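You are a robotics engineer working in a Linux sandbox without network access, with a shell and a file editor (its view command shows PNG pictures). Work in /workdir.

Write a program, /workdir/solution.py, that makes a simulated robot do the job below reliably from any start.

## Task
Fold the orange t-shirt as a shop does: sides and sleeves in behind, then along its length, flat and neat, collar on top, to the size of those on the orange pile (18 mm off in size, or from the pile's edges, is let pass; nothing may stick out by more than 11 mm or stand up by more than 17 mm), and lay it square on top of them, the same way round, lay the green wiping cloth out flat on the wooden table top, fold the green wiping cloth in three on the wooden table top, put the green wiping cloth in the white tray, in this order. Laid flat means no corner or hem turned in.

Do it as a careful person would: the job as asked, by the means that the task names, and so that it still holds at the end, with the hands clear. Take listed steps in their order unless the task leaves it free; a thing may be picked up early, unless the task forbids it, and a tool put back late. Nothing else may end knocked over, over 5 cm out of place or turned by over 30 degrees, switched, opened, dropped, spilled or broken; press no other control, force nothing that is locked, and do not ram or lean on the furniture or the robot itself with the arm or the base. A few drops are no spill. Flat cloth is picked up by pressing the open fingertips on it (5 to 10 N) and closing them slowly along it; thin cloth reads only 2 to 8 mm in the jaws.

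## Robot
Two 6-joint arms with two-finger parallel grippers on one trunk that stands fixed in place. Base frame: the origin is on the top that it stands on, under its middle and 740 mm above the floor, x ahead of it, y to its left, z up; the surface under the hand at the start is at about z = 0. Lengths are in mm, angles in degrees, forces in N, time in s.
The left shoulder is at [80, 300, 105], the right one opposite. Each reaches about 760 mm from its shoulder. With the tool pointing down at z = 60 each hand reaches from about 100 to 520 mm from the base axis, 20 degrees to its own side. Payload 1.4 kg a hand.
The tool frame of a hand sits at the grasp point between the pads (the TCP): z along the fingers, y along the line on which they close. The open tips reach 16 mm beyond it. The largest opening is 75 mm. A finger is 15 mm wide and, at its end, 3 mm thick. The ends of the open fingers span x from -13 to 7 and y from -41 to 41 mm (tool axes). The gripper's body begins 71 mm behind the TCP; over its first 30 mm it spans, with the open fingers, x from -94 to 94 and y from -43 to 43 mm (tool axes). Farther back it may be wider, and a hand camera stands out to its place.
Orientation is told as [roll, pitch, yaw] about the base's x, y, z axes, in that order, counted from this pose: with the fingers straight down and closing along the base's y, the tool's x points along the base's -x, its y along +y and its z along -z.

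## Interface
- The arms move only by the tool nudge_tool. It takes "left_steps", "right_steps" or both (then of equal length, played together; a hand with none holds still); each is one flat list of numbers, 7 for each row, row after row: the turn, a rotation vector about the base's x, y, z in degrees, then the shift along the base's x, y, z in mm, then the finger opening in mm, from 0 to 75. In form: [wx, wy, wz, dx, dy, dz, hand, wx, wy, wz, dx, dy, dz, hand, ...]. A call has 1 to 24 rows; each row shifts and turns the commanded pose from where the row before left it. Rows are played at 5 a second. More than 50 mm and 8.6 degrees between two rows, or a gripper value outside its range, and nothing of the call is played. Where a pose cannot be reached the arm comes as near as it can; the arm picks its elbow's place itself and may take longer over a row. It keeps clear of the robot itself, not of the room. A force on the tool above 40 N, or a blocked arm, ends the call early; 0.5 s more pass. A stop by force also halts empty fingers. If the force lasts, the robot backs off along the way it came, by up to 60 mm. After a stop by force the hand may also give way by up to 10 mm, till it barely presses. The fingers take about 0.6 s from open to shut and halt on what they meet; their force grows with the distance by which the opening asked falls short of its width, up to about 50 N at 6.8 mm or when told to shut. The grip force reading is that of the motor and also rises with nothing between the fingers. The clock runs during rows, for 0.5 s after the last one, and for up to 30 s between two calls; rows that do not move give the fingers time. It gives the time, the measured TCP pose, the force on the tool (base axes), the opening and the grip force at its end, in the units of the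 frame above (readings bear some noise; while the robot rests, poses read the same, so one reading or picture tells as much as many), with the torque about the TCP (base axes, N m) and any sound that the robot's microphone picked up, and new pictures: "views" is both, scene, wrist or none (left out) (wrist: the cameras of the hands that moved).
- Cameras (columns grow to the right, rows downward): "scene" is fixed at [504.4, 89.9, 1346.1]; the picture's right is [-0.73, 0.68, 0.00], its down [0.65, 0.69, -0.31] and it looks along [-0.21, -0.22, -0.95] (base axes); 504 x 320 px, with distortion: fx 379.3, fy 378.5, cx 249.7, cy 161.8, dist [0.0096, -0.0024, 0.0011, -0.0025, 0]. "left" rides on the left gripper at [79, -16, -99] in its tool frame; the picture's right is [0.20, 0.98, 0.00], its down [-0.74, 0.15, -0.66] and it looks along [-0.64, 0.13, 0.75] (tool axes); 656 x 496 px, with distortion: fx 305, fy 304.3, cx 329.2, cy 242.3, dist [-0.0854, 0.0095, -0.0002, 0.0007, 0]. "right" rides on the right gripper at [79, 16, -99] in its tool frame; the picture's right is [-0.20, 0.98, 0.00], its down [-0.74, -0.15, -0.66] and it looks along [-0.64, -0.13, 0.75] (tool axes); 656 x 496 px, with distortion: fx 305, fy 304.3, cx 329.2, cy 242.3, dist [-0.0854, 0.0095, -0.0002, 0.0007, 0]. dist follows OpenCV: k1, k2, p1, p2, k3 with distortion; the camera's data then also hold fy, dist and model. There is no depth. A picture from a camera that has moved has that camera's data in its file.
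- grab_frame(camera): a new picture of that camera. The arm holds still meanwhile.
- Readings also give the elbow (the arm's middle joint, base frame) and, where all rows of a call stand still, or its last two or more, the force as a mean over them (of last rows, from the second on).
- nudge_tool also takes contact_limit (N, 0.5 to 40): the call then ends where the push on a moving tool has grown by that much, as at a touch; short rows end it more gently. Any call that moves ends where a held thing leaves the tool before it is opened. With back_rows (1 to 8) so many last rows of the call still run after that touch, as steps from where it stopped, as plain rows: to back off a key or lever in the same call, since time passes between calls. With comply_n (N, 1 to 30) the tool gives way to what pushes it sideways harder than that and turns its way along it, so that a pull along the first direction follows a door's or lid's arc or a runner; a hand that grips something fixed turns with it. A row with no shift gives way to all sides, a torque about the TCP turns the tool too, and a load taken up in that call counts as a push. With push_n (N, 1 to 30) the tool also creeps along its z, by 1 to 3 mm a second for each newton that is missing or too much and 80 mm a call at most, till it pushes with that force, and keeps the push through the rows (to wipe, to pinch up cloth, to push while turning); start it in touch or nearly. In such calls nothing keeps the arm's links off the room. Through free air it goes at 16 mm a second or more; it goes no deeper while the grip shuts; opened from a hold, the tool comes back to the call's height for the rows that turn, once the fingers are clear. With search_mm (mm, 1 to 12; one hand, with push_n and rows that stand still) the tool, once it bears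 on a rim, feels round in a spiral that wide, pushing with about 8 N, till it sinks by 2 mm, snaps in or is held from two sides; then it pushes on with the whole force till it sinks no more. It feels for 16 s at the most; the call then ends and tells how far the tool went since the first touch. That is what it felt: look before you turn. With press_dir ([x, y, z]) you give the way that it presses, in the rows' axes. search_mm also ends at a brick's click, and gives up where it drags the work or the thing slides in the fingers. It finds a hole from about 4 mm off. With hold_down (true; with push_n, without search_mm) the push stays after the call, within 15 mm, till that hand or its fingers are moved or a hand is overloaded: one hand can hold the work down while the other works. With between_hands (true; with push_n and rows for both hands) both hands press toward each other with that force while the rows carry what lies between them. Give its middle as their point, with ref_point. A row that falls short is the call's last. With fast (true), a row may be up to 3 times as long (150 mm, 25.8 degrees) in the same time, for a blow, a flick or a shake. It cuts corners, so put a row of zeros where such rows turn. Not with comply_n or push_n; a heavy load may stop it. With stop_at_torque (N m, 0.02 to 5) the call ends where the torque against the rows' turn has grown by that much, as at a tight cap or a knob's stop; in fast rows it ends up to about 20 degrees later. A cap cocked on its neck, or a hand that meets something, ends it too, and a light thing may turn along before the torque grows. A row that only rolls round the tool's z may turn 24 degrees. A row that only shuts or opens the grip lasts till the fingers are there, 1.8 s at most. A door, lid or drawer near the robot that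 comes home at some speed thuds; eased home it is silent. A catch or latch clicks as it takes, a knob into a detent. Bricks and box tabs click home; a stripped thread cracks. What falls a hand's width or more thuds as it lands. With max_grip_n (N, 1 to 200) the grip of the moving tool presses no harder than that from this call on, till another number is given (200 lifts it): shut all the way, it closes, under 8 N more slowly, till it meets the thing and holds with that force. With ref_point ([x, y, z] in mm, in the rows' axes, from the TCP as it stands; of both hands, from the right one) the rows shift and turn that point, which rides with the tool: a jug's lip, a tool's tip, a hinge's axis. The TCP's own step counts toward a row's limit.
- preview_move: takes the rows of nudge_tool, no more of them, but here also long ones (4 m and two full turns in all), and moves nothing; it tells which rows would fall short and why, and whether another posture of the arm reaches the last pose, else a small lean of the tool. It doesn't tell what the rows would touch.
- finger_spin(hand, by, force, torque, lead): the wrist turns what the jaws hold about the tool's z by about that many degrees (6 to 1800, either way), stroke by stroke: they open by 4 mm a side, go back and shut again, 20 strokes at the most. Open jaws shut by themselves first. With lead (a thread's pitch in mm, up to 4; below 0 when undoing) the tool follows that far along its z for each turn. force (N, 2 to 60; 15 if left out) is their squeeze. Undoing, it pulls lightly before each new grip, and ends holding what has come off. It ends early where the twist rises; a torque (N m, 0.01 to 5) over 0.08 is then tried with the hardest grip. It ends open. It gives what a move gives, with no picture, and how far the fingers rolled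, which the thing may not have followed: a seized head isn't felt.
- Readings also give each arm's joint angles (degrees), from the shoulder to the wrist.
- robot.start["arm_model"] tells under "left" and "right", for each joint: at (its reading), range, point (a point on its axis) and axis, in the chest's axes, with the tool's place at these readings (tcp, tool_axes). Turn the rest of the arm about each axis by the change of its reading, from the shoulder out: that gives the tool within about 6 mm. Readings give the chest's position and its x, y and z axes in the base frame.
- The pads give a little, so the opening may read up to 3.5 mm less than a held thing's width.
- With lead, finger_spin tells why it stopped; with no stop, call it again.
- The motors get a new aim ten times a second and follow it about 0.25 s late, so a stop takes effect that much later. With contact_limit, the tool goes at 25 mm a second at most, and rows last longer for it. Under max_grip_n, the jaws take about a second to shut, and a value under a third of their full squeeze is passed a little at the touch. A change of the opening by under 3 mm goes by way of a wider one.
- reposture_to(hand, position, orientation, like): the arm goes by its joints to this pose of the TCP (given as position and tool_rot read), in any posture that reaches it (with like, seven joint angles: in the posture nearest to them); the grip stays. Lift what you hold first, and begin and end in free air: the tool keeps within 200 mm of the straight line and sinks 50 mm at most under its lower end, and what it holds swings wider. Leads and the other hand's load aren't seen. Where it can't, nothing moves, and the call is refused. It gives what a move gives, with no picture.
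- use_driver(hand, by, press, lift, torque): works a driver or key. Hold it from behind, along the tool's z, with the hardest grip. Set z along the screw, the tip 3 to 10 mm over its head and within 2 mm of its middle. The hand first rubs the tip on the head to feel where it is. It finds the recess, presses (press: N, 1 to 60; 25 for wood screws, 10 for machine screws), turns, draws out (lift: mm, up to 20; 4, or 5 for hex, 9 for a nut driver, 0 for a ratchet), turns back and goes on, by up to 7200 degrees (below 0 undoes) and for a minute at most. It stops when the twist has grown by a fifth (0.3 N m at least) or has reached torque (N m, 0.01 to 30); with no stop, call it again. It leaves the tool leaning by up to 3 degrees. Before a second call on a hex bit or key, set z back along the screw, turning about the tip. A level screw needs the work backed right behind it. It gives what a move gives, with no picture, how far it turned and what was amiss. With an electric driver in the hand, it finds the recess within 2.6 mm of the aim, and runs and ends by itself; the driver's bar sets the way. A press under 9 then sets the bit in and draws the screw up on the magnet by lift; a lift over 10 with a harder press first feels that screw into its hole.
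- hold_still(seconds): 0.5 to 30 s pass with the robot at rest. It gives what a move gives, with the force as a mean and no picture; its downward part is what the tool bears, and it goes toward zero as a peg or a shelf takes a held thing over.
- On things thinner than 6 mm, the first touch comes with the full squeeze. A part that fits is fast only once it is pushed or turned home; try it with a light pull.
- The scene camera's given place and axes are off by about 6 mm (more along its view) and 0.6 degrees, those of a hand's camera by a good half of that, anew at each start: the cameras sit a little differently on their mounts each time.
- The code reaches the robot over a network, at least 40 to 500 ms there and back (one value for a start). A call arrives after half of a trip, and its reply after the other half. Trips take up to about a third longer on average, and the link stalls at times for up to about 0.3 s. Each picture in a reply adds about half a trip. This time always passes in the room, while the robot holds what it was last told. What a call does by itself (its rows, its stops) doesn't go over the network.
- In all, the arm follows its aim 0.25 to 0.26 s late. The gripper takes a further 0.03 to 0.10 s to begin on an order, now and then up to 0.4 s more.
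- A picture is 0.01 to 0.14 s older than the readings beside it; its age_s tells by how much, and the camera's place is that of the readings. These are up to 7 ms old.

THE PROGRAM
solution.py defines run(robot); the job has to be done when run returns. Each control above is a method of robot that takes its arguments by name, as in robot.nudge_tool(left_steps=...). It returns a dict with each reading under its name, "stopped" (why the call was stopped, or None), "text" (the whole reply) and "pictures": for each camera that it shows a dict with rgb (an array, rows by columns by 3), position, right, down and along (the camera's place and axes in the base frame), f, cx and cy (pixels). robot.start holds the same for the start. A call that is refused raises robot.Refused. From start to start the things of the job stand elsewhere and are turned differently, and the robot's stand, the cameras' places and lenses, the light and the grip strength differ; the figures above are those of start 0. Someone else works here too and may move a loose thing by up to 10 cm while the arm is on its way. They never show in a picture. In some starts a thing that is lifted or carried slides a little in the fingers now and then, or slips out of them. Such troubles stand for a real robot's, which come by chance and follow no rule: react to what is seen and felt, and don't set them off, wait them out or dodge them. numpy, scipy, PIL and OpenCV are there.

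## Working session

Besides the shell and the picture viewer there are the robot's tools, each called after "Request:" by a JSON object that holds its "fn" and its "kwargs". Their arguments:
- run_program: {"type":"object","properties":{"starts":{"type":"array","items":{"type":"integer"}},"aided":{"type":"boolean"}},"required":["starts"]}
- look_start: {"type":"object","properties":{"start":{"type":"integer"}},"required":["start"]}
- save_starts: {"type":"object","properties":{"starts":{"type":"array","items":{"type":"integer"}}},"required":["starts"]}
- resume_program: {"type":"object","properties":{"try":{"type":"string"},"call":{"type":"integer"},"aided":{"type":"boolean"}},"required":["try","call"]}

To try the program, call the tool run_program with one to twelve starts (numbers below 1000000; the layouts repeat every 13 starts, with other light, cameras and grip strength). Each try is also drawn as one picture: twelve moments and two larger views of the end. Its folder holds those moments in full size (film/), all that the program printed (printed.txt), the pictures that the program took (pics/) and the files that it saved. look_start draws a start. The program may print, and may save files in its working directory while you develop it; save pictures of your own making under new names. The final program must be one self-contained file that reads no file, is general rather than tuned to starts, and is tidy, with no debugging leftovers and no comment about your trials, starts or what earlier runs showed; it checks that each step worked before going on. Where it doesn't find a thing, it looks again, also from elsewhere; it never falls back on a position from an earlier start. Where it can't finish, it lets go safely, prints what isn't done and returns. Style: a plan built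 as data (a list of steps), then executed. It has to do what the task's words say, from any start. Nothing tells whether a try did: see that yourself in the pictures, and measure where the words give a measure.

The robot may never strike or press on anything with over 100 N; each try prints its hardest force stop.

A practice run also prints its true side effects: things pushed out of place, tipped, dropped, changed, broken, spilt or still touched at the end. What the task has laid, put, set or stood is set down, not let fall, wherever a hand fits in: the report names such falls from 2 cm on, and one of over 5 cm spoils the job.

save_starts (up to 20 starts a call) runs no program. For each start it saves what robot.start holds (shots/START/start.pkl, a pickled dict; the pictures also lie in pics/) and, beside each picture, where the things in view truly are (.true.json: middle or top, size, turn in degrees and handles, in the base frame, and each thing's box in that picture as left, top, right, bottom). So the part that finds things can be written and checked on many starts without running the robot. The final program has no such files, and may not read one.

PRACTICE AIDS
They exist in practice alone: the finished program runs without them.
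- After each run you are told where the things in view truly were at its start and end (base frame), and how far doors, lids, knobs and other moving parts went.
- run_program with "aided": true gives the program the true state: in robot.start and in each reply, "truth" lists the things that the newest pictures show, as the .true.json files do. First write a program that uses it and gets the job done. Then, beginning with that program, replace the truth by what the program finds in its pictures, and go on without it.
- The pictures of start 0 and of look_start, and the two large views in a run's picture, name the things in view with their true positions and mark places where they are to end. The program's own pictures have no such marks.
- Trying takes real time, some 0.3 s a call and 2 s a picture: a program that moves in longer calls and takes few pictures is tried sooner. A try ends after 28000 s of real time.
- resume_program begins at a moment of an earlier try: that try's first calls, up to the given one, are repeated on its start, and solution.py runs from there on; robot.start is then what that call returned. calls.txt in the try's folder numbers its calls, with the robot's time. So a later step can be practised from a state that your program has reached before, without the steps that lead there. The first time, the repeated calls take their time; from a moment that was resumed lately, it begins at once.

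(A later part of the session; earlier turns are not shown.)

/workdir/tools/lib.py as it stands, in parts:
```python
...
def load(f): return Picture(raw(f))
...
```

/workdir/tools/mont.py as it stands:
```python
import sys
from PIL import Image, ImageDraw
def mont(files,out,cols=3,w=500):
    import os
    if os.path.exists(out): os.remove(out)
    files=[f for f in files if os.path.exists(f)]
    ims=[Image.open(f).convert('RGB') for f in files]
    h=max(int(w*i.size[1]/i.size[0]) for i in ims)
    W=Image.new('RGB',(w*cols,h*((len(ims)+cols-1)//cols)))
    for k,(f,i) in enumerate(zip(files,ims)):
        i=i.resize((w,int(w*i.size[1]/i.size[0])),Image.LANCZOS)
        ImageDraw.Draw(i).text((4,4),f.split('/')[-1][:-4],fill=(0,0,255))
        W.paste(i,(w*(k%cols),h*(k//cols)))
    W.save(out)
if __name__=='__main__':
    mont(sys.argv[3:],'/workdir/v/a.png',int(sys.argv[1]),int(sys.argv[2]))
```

Request:
{"fn": "run_program", "kwargs": {"starts": [2,6,7,8,10,12,15,19,20]}}

```text
start 2: the program ran to its end; ended at 91 s after 60 calls; force stops 0; side effects: none; picture: runs/017_start2/film.png
truly, at the start (base frame, mm): orange t-shirt middle [441.0, -249.0, 2.0], its own corners (two of the hem, then the upper outer ends) [[701.0, -67.0, 2.0], [701.0, -431.0, 3.0], [314.0, -524.0, 3.0], [314.0, 26.0, 3.0]], the middle of its top edge [217.0, -249.0, 2.0], 100% lying open; green wiping cloth middle [171.0, -631.0, 16.0], its own corners [[224.0, -726.0, 1.0], [159.0, -712.0, 1.0], [66.0, -648.0, 1.0], [236.0, -661.0, 3.0]], 27% lying open; wooden table top top [340.0, -159.0, 0.0], turned 90.0 degrees; wiper tray top [258.0, 222.0, 4.0], turned 109.0 degrees; white tray middle [258.0, 222.0, 13.0], turned 109.0 degrees; folded orange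 t-shirt middle [573.0, 213.0, 31.0], turned 93.0 degrees; folded orange t-shirt middle [573.0, 219.0, 10.0], turned 91.0 degrees
truly, at the end (base frame, mm): orange t-shirt middle [439.0, -247.0, 2.0], its own corners (two of the hem, then the upper outer ends) [[696.0, -64.0, 2.0], [696.0, -429.0, 2.0], [312.0, -520.0, 2.0], [318.0, 25.0, 1.0]], the middle of its top edge [217.0, -247.0, 2.0], 100% lying open; green wiping cloth middle [171.0, -631.0, 16.0], its own corners [[224.0, -726.0, 1.0], [159.0, -712.0, 1.0], [66.0, -648.0, 1.0], [236.0, -661.0, 3.0]], 27% lying open; wooden table top top [340.0, -159.0, 0.0], turned 90.0 degrees; wiper tray top [258.0, 222.0, 4.0], turned 109.0 degrees; folded orange t-shirt middle [573.0, 213.0, 31.0], turned 93.0 degrees; folded orange t-shirt middle [573.0, 219.0, 10.0], turned 91.0 degrees; white tray middle [258.0, 222.0, 13.0], turned 109.0 degrees

start 6: the program ran to its end; ended at 103 s after 60 calls; force stops 0; side effects: none; picture: runs/017_start6/film.png
truly, at the start (base frame, mm): orange t-shirt middle [441.0, -249.0, 2.0], its own corners (two of the hem, then the upper outer ends) [[701.0, -67.0, 2.0], [701.0, -431.0, 3.0], [314.0, -524.0, 3.0], [314.0, 26.0, 3.0]], the middle of its top edge [217.0, -249.0, 2.0], 100% lying open; green wiping cloth middle [216.0, -639.0, 17.0], its own corners [[221.0, -756.0, 8.0], [186.0, -708.0, 1.0], [104.0, -635.0, 1.0], [313.0, -668.0, 2.0]], 30% lying open; wooden table top top [340.0, -159.0, 0.0], turned 90.0 degrees; wiper tray top [251.0, 267.0, 4.0], turned -92.0 degrees; white tray middle [251.0, 267.0, 13.0], turned -92.0 degrees; folded orange t-shirt middle [524.0, 190.0, 31.0], turned 86.0 degrees; folded orange t-shirt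 middle [526.0, 201.0, 10.0], turned 84.0 degrees
truly, at the end (base frame, mm): orange t-shirt middle [439.0, -247.0, 2.0], its own corners (two of the hem, then the upper outer ends) [[696.0, -65.0, 2.0], [695.0, -429.0, 2.0], [312.0, -520.0, 2.0], [314.0, 27.0, 1.0]], the middle of its top edge [217.0, -248.0, 2.0], 100% lying open; green wiping cloth middle [216.0, -639.0, 17.0], its own corners [[221.0, -756.0, 8.0], [186.0, -708.0, 1.0], [104.0, -635.0, 1.0], [313.0, -668.0, 2.0]], 30% lying open; wooden table top top [340.0, -159.0, 0.0], turned 90.0 degrees; wiper tray top [251.0, 267.0, 4.0], turned -92.0 degrees; folded orange t-shirt middle [524.0, 190.0, 31.0], turned 86.0 degrees; folded orange t-shirt middle [526.0, 201.0, 10.0], turned 84.0 degrees

start 7: the program ran to its end; ended at 93 s after 60 calls; force stops 0; side effects: none; picture: runs/017_start7/film.png
truly, at the start (base frame, mm): orange t-shirt middle [441.0, -249.0, 2.0], its own corners (two of the hem, then the upper outer ends) [[701.0, -67.0, 2.0], [701.0, -431.0, 3.0], [314.0, -524.0, 3.0], [314.0, 26.0, 3.0]], the middle of its top edge [217.0, -249.0, 2.0], 100% lying open; green wiping cloth middle [178.0, -642.0, 19.0], its own corners [[216.0, -750.0, 1.0], [147.0, -708.0, 1.0], [57.0, -626.0, 1.0], [262.0, -684.0, 1.0]], 28% lying open; wooden table top top [340.0, -159.0, 0.0], turned 90.0 degrees; wiper tray top [290.0, 226.0, 4.0], turned 90.0 degrees; white tray middle [290.0, 226.0, 13.0], turned 90.0 degrees; folded orange t-shirt middle [574.0, 187.0, 31.0], turned 94.0 degrees; folded orange t-shirt middle [573.0, 193.0, 10.0], turned 91.0 degrees
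truly, at the end (base frame, mm): orange t-shirt middle [439.0, -248.0, 2.0], its own corners (two of the hem, then the upper outer ends) [[699.0, -68.0, 2.0], [693.0, -433.0, 2.0], [311.0, -520.0, 2.0], [318.0, 27.0, 2.0]], the middle of its top edge [217.0, -246.0, 2.0], 100% lying open; green wiping cloth middle [178.0, -642.0, 19.0], its own corners [[216.0, -750.0, 1.0], [147.0, -708.0, 1.0], [57.0, -626.0, 1.0], [262.0, -684.0, 1.0]], 28% lying open; wooden table top top [340.0, -159.0, 0.0], turned 90.0 degrees; wiper tray top [290.0, 226.0, 4.0], turned 90.0 degrees; folded orange t-shirt middle [574.0, 187.0, 31.0], turned 94.0 degrees; folded orange t-shirt middle [573.0, 193.0, 10.0], turned 91.0 degrees; white tray middle [290.0, 226.0, 13.0], turned 90.0 degrees

start 8: the program ran to its end; ended at 101 s after 60 calls; force stops 0; side effects: none; picture: runs/017_start8/film.png
truly, at the start (base frame, mm): orange t-shirt middle [401.0, -233.0, 2.0], its own corners (two of the hem, then the upper outer ends) [[662.0, -52.0, 2.0], [659.0, -417.0, 3.0], [272.0, -506.0, 3.0], [276.0, 42.0, 3.0]], the middle of its top edge [177.0, -231.0, 2.0], 100% lying open; green wiping cloth middle [136.0, -647.0, 18.0], its own corners [[155.0, -756.0, 9.0], [110.0, -717.0, 1.0], [3.0, -608.0, 6.0], [206.0, -686.0, 6.0]], 27% lying open; wooden table top top [290.0, -159.0, 0.0], turned 90.0 degrees; wiper tray top [240.0, 226.0, 4.0], turned 90.0 degrees; folded orange t-shirt middle [500.0, 212.0, 31.0], turned 91.0 degrees; folded orange t-shirt middle [502.0, 220.0, 10.0], turned 89.0 degrees; white tray middle [240.0, 226.0, 13.0], turned 90.0 degrees
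truly, at the end (base frame, mm): orange t-shirt middle [401.0, -231.0, 2.0], its own corners (two of the hem, then the upper outer ends) [[659.0, -52.0, 2.0], [653.0, -416.0, 2.0], [271.0, -503.0, 2.0], [285.0, 44.0, 1.0]], the middle of its top edge [179.0, -227.0, 2.0], 100% lying open; green wiping cloth middle [136.0, -647.0, 18.0], its own corners [[155.0, -756.0, 9.0], [110.0, -717.0, 1.0], [3.0, -608.0, 6.0], [206.0, -686.0, 6.0]], 27% lying open; wooden table top top [290.0, -159.0, 0.0], turned 90.0 degrees; wiper tray top [240.0, 226.0, 4.0], turned 90.0 degrees; folded orange t-shirt middle [500.0, 212.0, 31.0], turned 91.0 degrees; folded orange t-shirt middle [502.0, 220.0, 10.0], turned 89.0 degrees; white tray middle [240.0, 226.0, 13.0], turned 90.0 degrees

start 10: the program ran to its end; ended at 102 s after 60 calls; force stops 0; side effects: none; picture: runs/017_start10/film.png
truly, at the start (base frame, mm): orange t-shirt middle [441.0, -249.0, 2.0], its own corners (two of the hem, then the upper outer ends) [[701.0, -67.0, 2.0], [701.0, -431.0, 3.0], [314.0, -524.0, 3.0], [314.0, 26.0, 3.0]], the middle of its top edge [217.0, -249.0, 2.0], 100% lying open; green wiping cloth middle [175.0, -628.0, 16.0], its own corners [[197.0, -733.0, 1.0], [140.0, -693.0, 1.0], [45.0, -611.0, 1.0], [254.0, -658.0, 1.0]], 30% lying open; wooden table top top [340.0, -159.0, 0.0], turned 90.0 degrees; wiper tray top [290.0, 226.0, 4.0], turned 90.0 degrees; white tray middle [290.0, 226.0, 13.0], turned 90.0 degrees; folded orange t-shirt middle [552.0, 226.0, 31.0], turned 97.0 degrees; folded orange t-shirt middle [550.0, 230.0, 10.0], turned 94.0 degrees
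truly, at the end (base frame, mm): orange t-shirt middle [439.0, -247.0, 2.0], its own corners (two of the hem, then the upper outer ends) [[700.0, -71.0, 2.0], [688.0, -436.0, 2.0], [311.0, -519.0, 2.0], [321.0, 28.0, 1.0]], the middle of its top edge [217.0, -244.0, 2.0], 100% lying open; green wiping cloth middle [175.0, -628.0, 16.0], its own corners [[197.0, -733.0, 1.0], [140.0, -693.0, 1.0], [45.0, -611.0, 1.0], [254.0, -658.0, 1.0]], 30% lying open; wooden table top top [340.0, -159.0, 0.0], turned 90.0 degrees; wiper tray top [290.0, 226.0, 4.0], turned 90.0 degrees; folded orange t-shirt middle [552.0, 226.0, 31.0], turned 97.0 degrees; folded orange t-shirt middle [550.0, 230.0, 10.0], turned 94.0 degrees; white tray middle [290.0, 226.0, 13.0], turned 90.0 degrees

start 12: the program ran to its end; ended at 119 s after 60 calls; force stops 0; side effects: none; picture: runs/017_start12/film.png
truly, at the start (base frame, mm): orange t-shirt middle [423.0, -234.0, 2.0], its own corners (two of the hem, then the upper outer ends) [[685.0, -55.0, 2.0], [680.0, -420.0, 3.0], [292.0, -507.0, 3.0], [300.0, 42.0, 3.0]], the middle of its top edge [199.0, -231.0, 2.0], 100% lying open; green wiping cloth middle [190.0, -632.0, 21.0], its own corners [[202.0, -729.0, 6.0], [130.0, -676.0, 1.0], [81.0, -585.0, 1.0], [255.0, -700.0, 1.0]], 23% lying open; wooden table top top [340.0, -159.0, 0.0], turned 90.0 degrees; wiper tray top [290.0, 226.0, 4.0], turned 90.0 degrees; white tray middle [290.0, 226.0, 13.0], turned 90.0 degrees; folded orange t-shirt middle [547.0, 225.0, 31.0], turned 93.0 degrees; folded orange t-shirt middle [547.0, 232.0, 10.0], turned 91.0 degrees
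truly, at the end (base frame, mm): orange t-shirt middle [422.0, -234.0, 2.0], its own corners (two of the hem, then the upper outer ends) [[685.0, -59.0, 2.0], [670.0, -424.0, 2.0], [289.0, -503.0, 2.0], [306.0, 42.0, 2.0]], the middle of its top edge [200.0, -228.0, 2.0], 100% lying open; green wiping cloth middle [190.0, -632.0, 21.0], its own corners [[202.0, -729.0, 6.0], [130.0, -676.0, 1.0], [81.0, -585.0, 1.0], [255.0, -700.0, 1.0]], 23% lying open; wooden table top top [340.0, -159.0, 0.0], turned 90.0 degrees; wiper tray top [290.0, 226.0, 4.0], turned 90.0 degrees; folded orange t-shirt middle [547.0, 225.0, 31.0], turned 93.0 degrees; folded orange t-shirt middle [547.0, 232.0, 10.0], turned 91.0 degrees; white tray middle [290.0, 226.0, 13.0], turned 90.0 degrees

start 15: the program ran to its end; ended at 100 s after 60 calls; force stops 1, the hardest at 40 N; side effects: camp tee is still touched; picture: runs/017_start15/film.png
truly, at the start (base frame, mm): orange t-shirt middle [441.0, -249.0, 2.0], its own corners (two of the hem, then the upper outer ends) [[701.0, -67.0, 2.0], [701.0, -431.0, 3.0], [314.0, -524.0, 3.0], [314.0, 26.0, 3.0]], the middle of its top edge [217.0, -249.0, 2.0], 100% lying open; green wiping cloth middle [171.0, -631.0, 16.0], its own corners [[224.0, -726.0, 1.0], [159.0, -712.0, 1.0], [66.0, -648.0, 1.0], [236.0, -661.0, 3.0]], 27% lying open; wooden table top top [340.0, -159.0, 0.0], turned 90.0 degrees; wiper tray top [258.0, 222.0, 4.0], turned 109.0 degrees; white tray middle [258.0, 222.0, 13.0], turned 109.0 degrees; folded orange t-shirt middle [573.0, 213.0, 31.0], turned 93.0 degrees; folded orange t-shirt middle [573.0, 219.0, 10.0], turned 91.0 degrees
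truly, at the end (base frame, mm): orange t-shirt middle [439.0, -248.0, 2.0], its own corners (two of the hem, then the upper outer ends) [[696.0, -65.0, 2.0], [697.0, -430.0, 2.0], [312.0, -521.0, 2.0], [316.0, 26.0, 3.0]], the middle of its top edge [217.0, -247.0, 2.0], 100% lying open; green wiping cloth middle [171.0, -631.0, 16.0], its own corners [[224.0, -726.0, 1.0], [159.0, -712.0, 1.0], [66.0, -648.0, 1.0], [236.0, -661.0, 3.0]], 27% lying open; wooden table top top [340.0, -159.0, 0.0], turned 90.0 degrees; wiper tray top [258.0, 222.0, 4.0], turned 109.0 degrees; folded orange t-shirt middle [573.0, 213.0, 31.0], turned 93.0 degrees; folded orange t-shirt middle [573.0, 219.0, 10.0], turned 91.0 degrees; white tray middle [258.0, 222.0, 13.0], turned 109.0 degrees

start 19: the program ran to its end; ended at 96 s after 60 calls; force stops 0; side effects: none; picture: runs/017_start19/film.png
truly, at the start (base frame, mm): orange t-shirt middle [441.0, -249.0, 2.0], its own corners (two of the hem, then the upper outer ends) [[701.0, -67.0, 2.0], [701.0, -431.0, 3.0], [314.0, -524.0, 3.0], [314.0, 26.0, 3.0]], the middle of its top edge [217.0, -249.0, 2.0], 100% lying open; green wiping cloth middle [216.0, -639.0, 17.0], its own corners [[221.0, -756.0, 8.0], [186.0, -708.0, 1.0], [104.0, -635.0, 1.0], [313.0, -668.0, 2.0]], 30% lying open; wooden table top top [340.0, -159.0, 0.0], turned 90.0 degrees; wiper tray top [251.0, 267.0, 4.0], turned -92.0 degrees; white tray middle [251.0, 267.0, 13.0], turned -92.0 degrees; folded orange t-shirt middle [524.0, 190.0, 31.0], turned 86.0 degrees; folded orange t-shirt middle [526.0, 201.0, 10.0], turned 84.0 degrees
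truly, at the end (base frame, mm): orange t-shirt middle [439.0, -248.0, 2.0], its own corners (two of the hem, then the upper outer ends) [[696.0, -66.0, 2.0], [694.0, -430.0, 2.0], [312.0, -521.0, 2.0], [314.0, 26.0, 2.0]], the middle of its top edge [217.0, -248.0, 2.0], 100% lying open; green wiping cloth middle [216.0, -639.0, 17.0], its own corners [[221.0, -756.0, 8.0], [186.0, -708.0, 1.0], [104.0, -635.0, 1.0], [313.0, -668.0, 2.0]], 30% lying open; wooden table top top [340.0, -159.0, 0.0], turned 90.0 degrees; wiper tray top [251.0, 267.0, 4.0], turned -92.0 degrees; folded orange t-shirt middle [524.0, 190.0, 31.0], turned 86.0 degrees; folded orange t-shirt middle [526.0, 201.0, 10.0], turned 84.0 degrees

start 20: the program ran to its end; ended at 89 s after 60 calls; force stops 0; side effects: none; picture: runs/017_start20/film.png
truly, at the start (base frame, mm): orange t-shirt middle [441.0, -249.0, 2.0], its own corners (two of the hem, then the upper outer ends) [[701.0, -67.0, 2.0], [701.0, -431.0, 3.0], [314.0, -524.0, 3.0], [314.0, 26.0, 3.0]], the middle of its top edge [217.0, -249.0, 2.0], 100% lying open; green wiping cloth middle [178.0, -642.0, 19.0], its own corners [[216.0, -750.0, 1.0], [147.0, -708.0, 1.0], [57.0, -626.0, 1.0], [262.0, -684.0, 1.0]], 28% lying open; wooden table top top [340.0, -159.0, 0.0], turned 90.0 degrees; wiper tray top [290.0, 226.0, 4.0], turned 90.0 degrees; white tray middle [290.0, 226.0, 13.0], turned 90.0 degrees; folded orange t-shirt middle [574.0, 187.0, 31.0], turned 94.0 degrees; folded orange t-shirt middle [573.0, 193.0, 10.0], turned 91.0 degrees
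truly, at the end (base frame, mm): orange t-shirt middle [438.0, -248.0, 2.0], its own corners (two of the hem, then the upper outer ends) [[697.0, -68.0, 2.0], [692.0, -432.0, 2.0], [309.0, -519.0, 1.0], [319.0, 26.0, 2.0]], the middle of its top edge [217.0, -245.0, 2.0], 100% lying open; green wiping cloth middle [178.0, -642.0, 19.0], its own corners [[216.0, -750.0, 1.0], [147.0, -708.0, 1.0], [57.0, -626.0, 1.0], [262.0, -684.0, 1.0]], 28% lying open; wooden table top top [340.0, -159.0, 0.0], turned 90.0 degrees; wiper tray top [290.0, 226.0, 4.0], turned 90.0 degrees; folded orange t-shirt middle [574.0, 187.0, 31.0], turned 94.0 degrees; folded orange t-shirt middle [573.0, 193.0, 10.0], turned 91.0 degrees; white tray middle [290.0, 226.0, 13.0], turned 90.0 degrees
```

```bash
cd /workdir; python3 - <<'E'
import pickle,numpy as np,glob
from scipy import optimize
np.set_printoptions(precision=1,suppress=True,linewidth=200)
rows=[]
for f in sorted(glob.glob('runs/017_start*/out.pkl')):
    n=int(f.split('start')[1].split('/')[0]); O=pickle.load(open(f,'rb'))
    for s in ('left','right'):
        X=[o for o in O if o[0]==s]; line=f'{n:2d} {s[0]} '
        for i in range(0,len(X),3):
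            g=X[i:i+3]; z=np.array([o[5] for o in g]); r=np.array([o[6] for o in g])
            best=min((np.std(z-35*np.abs(np.sin(np.radians(r+d)))),d) for d in np.arange(-9,9.1,.25))
            c=np.mean(z-35*np.abs(np.sin(np.radians(r+best[1]))))
            line+=f'| {g[0][2]:4.0f}/{g[0][3]:2.0f} {best[1]:5.1f}{"?" if best[0]>.5 else " "}'
            rows.append((n,s=='left',g[0][8],g[0][2],g[0][3],best[1],c,best[0],np.mean([o[7] for o in g])))
        print(line)
R=np.array(rows); np.save('/tmp/R.npy',R)
for side in (1,0):
    Q=R[(R[:,1]==side)&(R[:,7]<1)]; a=np.radians(Q[:,3])
    A=np.column_stack([np.ones(len(Q)),np.sin(a),np.sin(a)*(Q[:,2]-450)/150,np.cos(a)-1])
    w=np.linalg.lstsq(A,Q[:,5],rcond=None)[0]; print(side,w,np.std(Q[:,5]-A@w),np.std(Q[:,5]))
    for r in np.unique(Q[:,2].round()): print('  r',r,'c',Q[Q[:,2].round()==r,6].mean().round(1),Q[Q[:,2].round()==r,6].std().round(1),'F',Q[Q[:,2].round()==r,8].mean().round(1))
E
```

```text
10 l |  -35/ 0   1.8 |   35/ 0   2.2 |   70/ 0   1.2 |  -35/10   1.2 |   35/10   1.2 |   70/30  -0.5 |  -35/30  -0.5 |   35/30   1.8 |   42/34   0.5 |  -14/38  -0.8 |   14/38   0.2 |   14/38  -0.2 
10 r |   35/ 0   0.0 |  -35/ 0   0.0 |  -70/ 0  -1.0 |   35/ 0   0.5 |  -35/ 0   0.5 |  -70/ 0   0.8 |   35/ 6  -1.0 |  -35/ 6  -1.0 |  -70/20   0.0 |   35/24  -0.8 |  -35/24  -0.2 |  -56/34   0.2 
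12 l |  -70/ 0  -3.0 |    0/ 0  -1.5 |   55/ 0   0.2 |  -70/30   1.0 |    0/ 4  -0.5 |   55/16   1.0?|  -42/34   1.2 |    0/22   1.0 |   44/34   3.0 |  -14/38   1.8 |    0/36   2.0 |   11/38   2.5 
12 r |   70/ 0  -0.2 |    0/ 0  -1.8 |  -55/ 0  -2.0 |   70/ 0  -1.2 |    0/ 0  -0.2 |  -55/ 0   0.5 |   70/20  -0.8 |    0/ 2  -2.5 |  -55/12  -1.8 |   56/34  -1.5 |    0/16  -2.2 |  -55/34   0.5?
15 l |  -70/ 0  -2.5?|    0/ 0   0.0 |   55/ 0   1.8?|  -70/30   2.2?|    0/ 4  -0.2 |   55/16  -0.8?|  -42/34  -0.5?|    0/22   1.2?|   44/34   0.5?|  -14/38  -1.5?|    0/36   1.5 |   11/38   2.0?
15 r |   70/ 0   0.2 |    0/ 0  -0.2 |  -55/ 0   0.0 |   70/ 0   0.2 |    0/ 0   1.2 |  -55/ 0   1.8?|   70/20   0.0 |    0/ 2  -0.8 |  -55/12  -1.2 |   56/34  -6.5?|    0/16  -0.8 |  -55/34  -5.5?
19 l |  -35/ 0   0.5 |   35/ 0   0.2 |   70/ 0   0.2 |  -35/10   0.2 |   35/10   0.2 |   70/30   1.0 |  -35/30   0.0?|   35/30   1.8 |   42/34   1.0 |  -14/38  -0.5 |   14/38   0.0 |   14/38   0.5 
19 r |   35/ 0   0.5 |  -35/ 0  -0.8 |  -70/ 0  -0.5 |   35/ 0   0.5 |  -35/ 0   0.5 |  -70/ 0   1.0 |   35/ 6  -0.5 |  -35/ 6  -1.0 |  -70/20   0.2 |   35/24  -0.5 |  -35/24   0.5 |  -56/34  -0.2 
 2 l |  -55/ 0  -2.0?|  -20/ 0  -1.2?|   20/ 0   0.2 |  -55/16   2.0?|  -20/ 8  -1.0?|   20/ 8   0.5 |  -44/34   1.2?|  -20/26   1.5 |   20/26   2.0 |  -11/38   1.0 |  -12/38   1.0?|   12/38   2.0 
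 2 r |   55/ 0   0.2 |   20/ 0  -0.5 |  -20/ 0  -0.2 |   55/ 0   0.5 |   20/ 0   0.5 |  -20/ 0   1.5 |   55/12  -0.5 |   20/ 4  -0.8 |  -20/ 4  -0.5 |   55/34  -0.5 |   20/20  -0.2 |  -20/20   0.2 
20 l |  -55/ 0  -0.5 |  -20/ 0   0.2 |   20/ 0   1.8 |  -55/16   0.0 |  -20/ 8   1.8 |   20/ 8   1.5 |  -44/34   1.2 |  -20/26   1.5 |   20/26   3.2 |  -11/38   1.8 |  -12/38   2.5 |   12/38   2.2 
20 r |   55/ 0  -1.2 |   20/ 0  -1.8 |  -20/ 0  -0.5 |   55/ 0  -1.2?|   20/ 0   0.8 |  -20/ 0   1.0 |   55/12  -2.8?|   20/ 4  -2.0 |  -20/ 4  -1.2 |   55/34  -2.2?|   20/20  -2.0?|  -20/20  -1.0 
 6 l |  -70/ 0  -0.2 |    0/ 0   0.2 |   55/ 0   0.2 |  -70/30  -0.8 |    0/ 4   0.0 |   55/16   0.8 |  -42/34   0.0 |    0/22   0.2 |   44/34   1.2 |  -14/38   0.0 |    0/36   1.2 |   11/38   0.2 
 6 r |   70/ 0   0.5 |    0/ 0  -0.5 |  -55/ 0  -0.8 |   70/ 0   0.0 |    0/ 0   0.8 |  -55/ 0   0.8 |   70/20  -0.8 |    0/ 2  -0.2 |  -55/12  -0.2 |   56/34   0.2 |    0/16  -1.0 |  -55/34  -0.5 
 7 l |  -35/ 0   0.0 |   35/ 0   1.8 |   70/ 0   1.0 |  -35/10   1.2 |   35/10   1.8 |   70/30   1.8 |  -35/30   1.0 |   35/30   3.8 |   42/34   4.0 |  -14/38   1.8 |   14/38   2.0 |   14/38   2.2 
 7 r |   35/ 0  -1.2 |  -35/ 0   0.0 |  -70/ 0   0.0 |   35/ 0  -1.0?|  -35/ 0   1.0 |  -70/ 0   2.2 |   35/ 6  -2.0?|  -35/ 6  -0.8 |  -70/20   0.0 |   35/24  -2.5?|  -35/24   0.0?|  -56/34  -1.0?
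 8 l |  -55/ 0  -1.8 |  -20/ 0  -1.0 |   20/ 0  -0.2 |  -55/16   1.0 |  -20/ 8   0.5 |   20/ 8   1.5 |  -44/34   0.0 |  -20/26   0.2 |   20/26   1.5 |  -11/38   0.5 |  -12/38   0.8 |   12/38   0.8 
 8 r |   55/ 0   0.2 |   20/ 0   0.2 |  -20/ 0  -0.2 |   55/ 0  -1.8 |   20/ 0  -1.5 |  -20/ 0   0.2 |   55/12  -1.5?|   20/ 4  -1.8 |  -20/ 4  -1.8 |   55/34  -1.2 |   20/20  -1.8 |  -20/20  -1.8 
1 [1.  0.8 0.2 1.3] 1.0366454036427952 1.1463908940198277
  r 392.0 c 2.2 1.3 F 5.6
  r 460.0 c 5.6 1.5 F 6.8
  r 461.0 c 5.0 2.0 F 6.6
  r 545.0 c 9.0 4.3 F 7.3
  r 616.0 c 11.5 6.9 F 7.5
0 [-0.7 -0.6 -0.4 -0.8] 0.9082240842603312 0.9753544673134399
  r 242.0 c 1.9 0.6 F 4.4
  r 345.0 c 1.9 0.7 F 5.3
  r 346.0 c 1.9 0.7 F 5.1
  r 439.0 c 0.6 0.1 F 4.6
  r 440.0 c 2.2 1.4 F 5.1
  r 520.0 c 3.8 3.4 F 5.7
```

```bash
cd /workdir; python3 tools/mont.py 4 400 runs/016_start1/w_*land* runs/016_start1/top_*land* runs/016_start1/w_*towed* runs/016_start7/w_*land* runs/016_start7/top_*land* runs/016_start7/w_*towed* runs/016_start3/w_*land* runs/016_start3/top_*land* runs/016_start10/w_*towed* runs/016_start7/w_05[0-9]*
```

```text
(no output)
```

View /workdir/v/a.png

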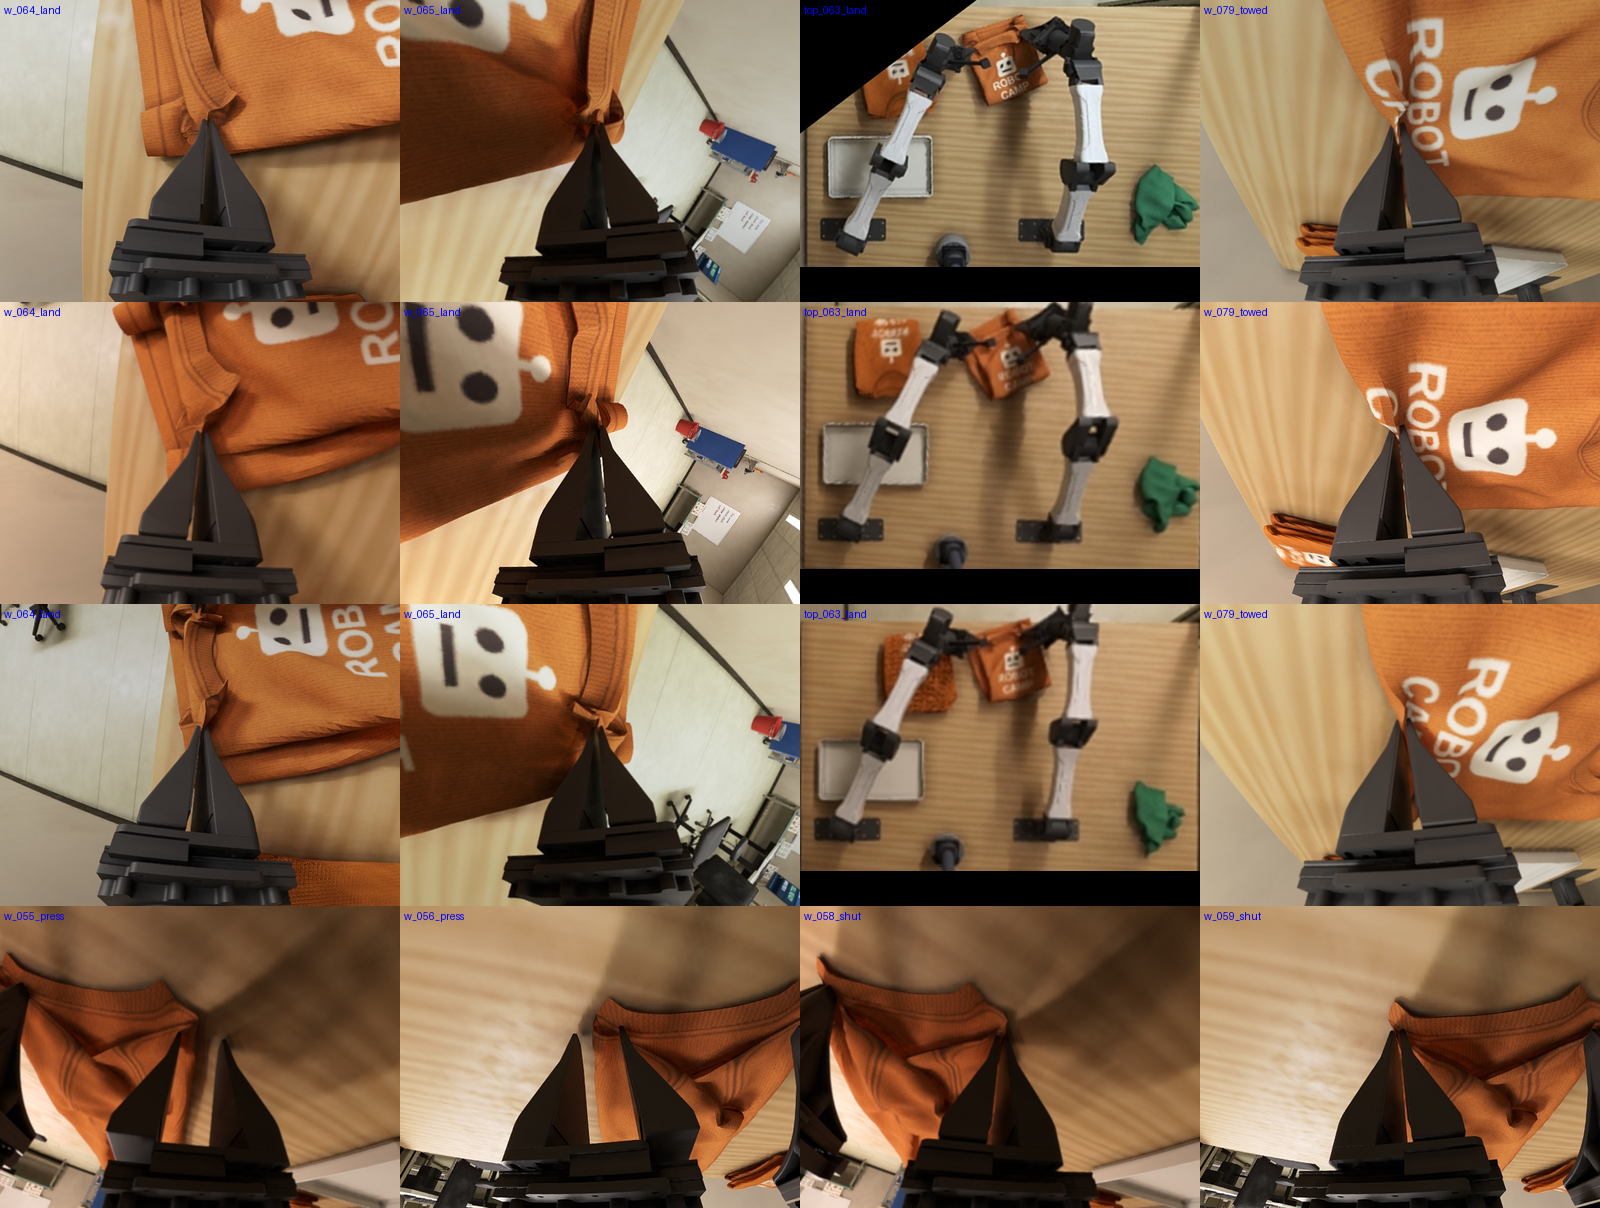

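```bash
cd /workdir; grep -hE "^strip|^packet|^jaws|fold edge" runs/016_start{1,5,10}/log.txt | cut -c1-200; python3 - <<'E'
from PIL import Image
import glob
def crop(f,x0,x1,y0,y1,w):
    box=[int(v/1.5) for v in (450-y1,760-x1,450-y0,760-x0)]; im=Image.open(f).crop(box); return im.resize((w,int(w*im.size[1]/im.size[0])),Image.LANCZOS)
W=Image.new('RGB',(1600,1100))
for k,s in enumerate((1,5,10)):
    T=sorted(glob.glob(f'runs/016_start{s}/top_*_s.png'))
    W.paste(crop(T[2],150,740,-420,-60,260),(k*530,0)); W.paste(crop(T[5],400,760,-360,0,260),(k*530+265,0)); W.paste(crop(T[6],280,640,-360,0,260),(k*530+265,262))
    A=sorted(glob.glob(f'runs/016_start{s}/w_*after.png'))
    W.paste(Image.open(A[1]).resize((384,290)),(k*530,525))
    P=sorted(glob.glob(f'runs/016_start{s}/w_05*press.png'))
    W.paste(Image.open(P[0]).resize((262,198)),(k*530,820)); W.paste(Image.open(P[1]).resize((262,198)),(k*530+265,820))
W.save('v/a.png')
E
```

```text
fold edge (np.float64(1.4322380329579638), np.float64(0.019198214895108034))
fold edge (np.float64(0.03703579253104894), np.float64(-0.004108293870970082))
fold edge (np.float64(0.6504938829828437), np.float64(0.04476548214034895))
fold edge (np.float64(-0.13757603742088342), np.float64(0.01704041042906674))
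strip [ 210.4 -263.8] 0.4 488 192 near 199 far 760 [[94, 95, 95, 96, 98, 97, 97], [94, 95, 95, 96, 97, 97, 100]]
strip [ 215.2 -293.3] 19.8 488 193 near 232 far 652 [[99, 96, 94, 95, 97, 103, 102], [90, 94, 96, 99, 99, 99, 100]]
jaws {'left': array([30. , 77.3]), 'right': array([ 37.5, -68.1])} 2.081316772720683 72.68110923920443
packet [ 583.6 -161.1] 20.7 246 203
packet [ 457.2 -187.7] 23.3 239 202
jaws {'left': array([97.5, 74.1]), 'right': array([110.7, -75.3])} hang 224
fold edge (np.float64(5.4973904652830665), np.float64(0.02330266552356766))
fold edge (np.float64(2.396029100858898), np.float64(0.007138165062949241))
fold edge (np.float64(3.785180021565731), np.float64(0.020398133183503295))
fold edge (np.float64(6.247665306772037), np.float64(-0.012284278791823741))
strip [ 221.6 -244.2] -0.4 494 194 near 205 far 765 [[95, 97, 96, 98, 99, 99, 96], [95, 97, 97, 98, 97, 99, 100]]
strip [ 226.4 -273.2] 19.1 489 198 near 239 far 654 [[97, 98, 94, 99, 104, 104, 101], [94, 97, 99, 101, 101, 103, 105]]
jaws {'left': array([30., 75.]), 'right': array([ 34.7, -68.3])} -0.6121913005987807 71.6578885106478
packet [ 593.1 -147.9] 18.5 247 212
packet [ 393.  -172.7] 0.2 243 209
packet [ 393.7 -177.6] -4.8 240 209
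jaws {'left': array([92.5, 83.1]), 'right': array([ 90.7, -83.1])} hang 212
fold edge (np.float64(9.4222591280094), np.float64(0.056447650673754006))
fold edge (np.float64(2.2777203006432565), np.float64(0.012885848940982814))
fold edge (np.float64(-11.374943554820206), np.float64(0.05824277336673233))
fold edge (np.float64(-2.6243285693747804), np.float64(0.01856536360429923))
strip [ 231.7 -238.6] -0.3 492 196 near 215 far 767 [[95, 95, 95, 100, 100, 103, 103], [79, 91, 99, 102, 102, 101, 101]]
strip [ 239.4 -268.6] 21.8 491 198 near 254 far 646 [[96, 97, 95, 101, 104, 104, 103], [80, 91, 100, 104, 101, 104, 105]]
jaws {'left': array([30. , 73.8]), 'right': array([ 32.1, -55.5])} -0.23935823625086527 64.64206370734408
packet [ 610.9 -123. ] 22.3 252 208
packet [ 402.8 -164. ] 2.7 250 207
packet [ 404.4 -168.7] -2.7 244 207
```

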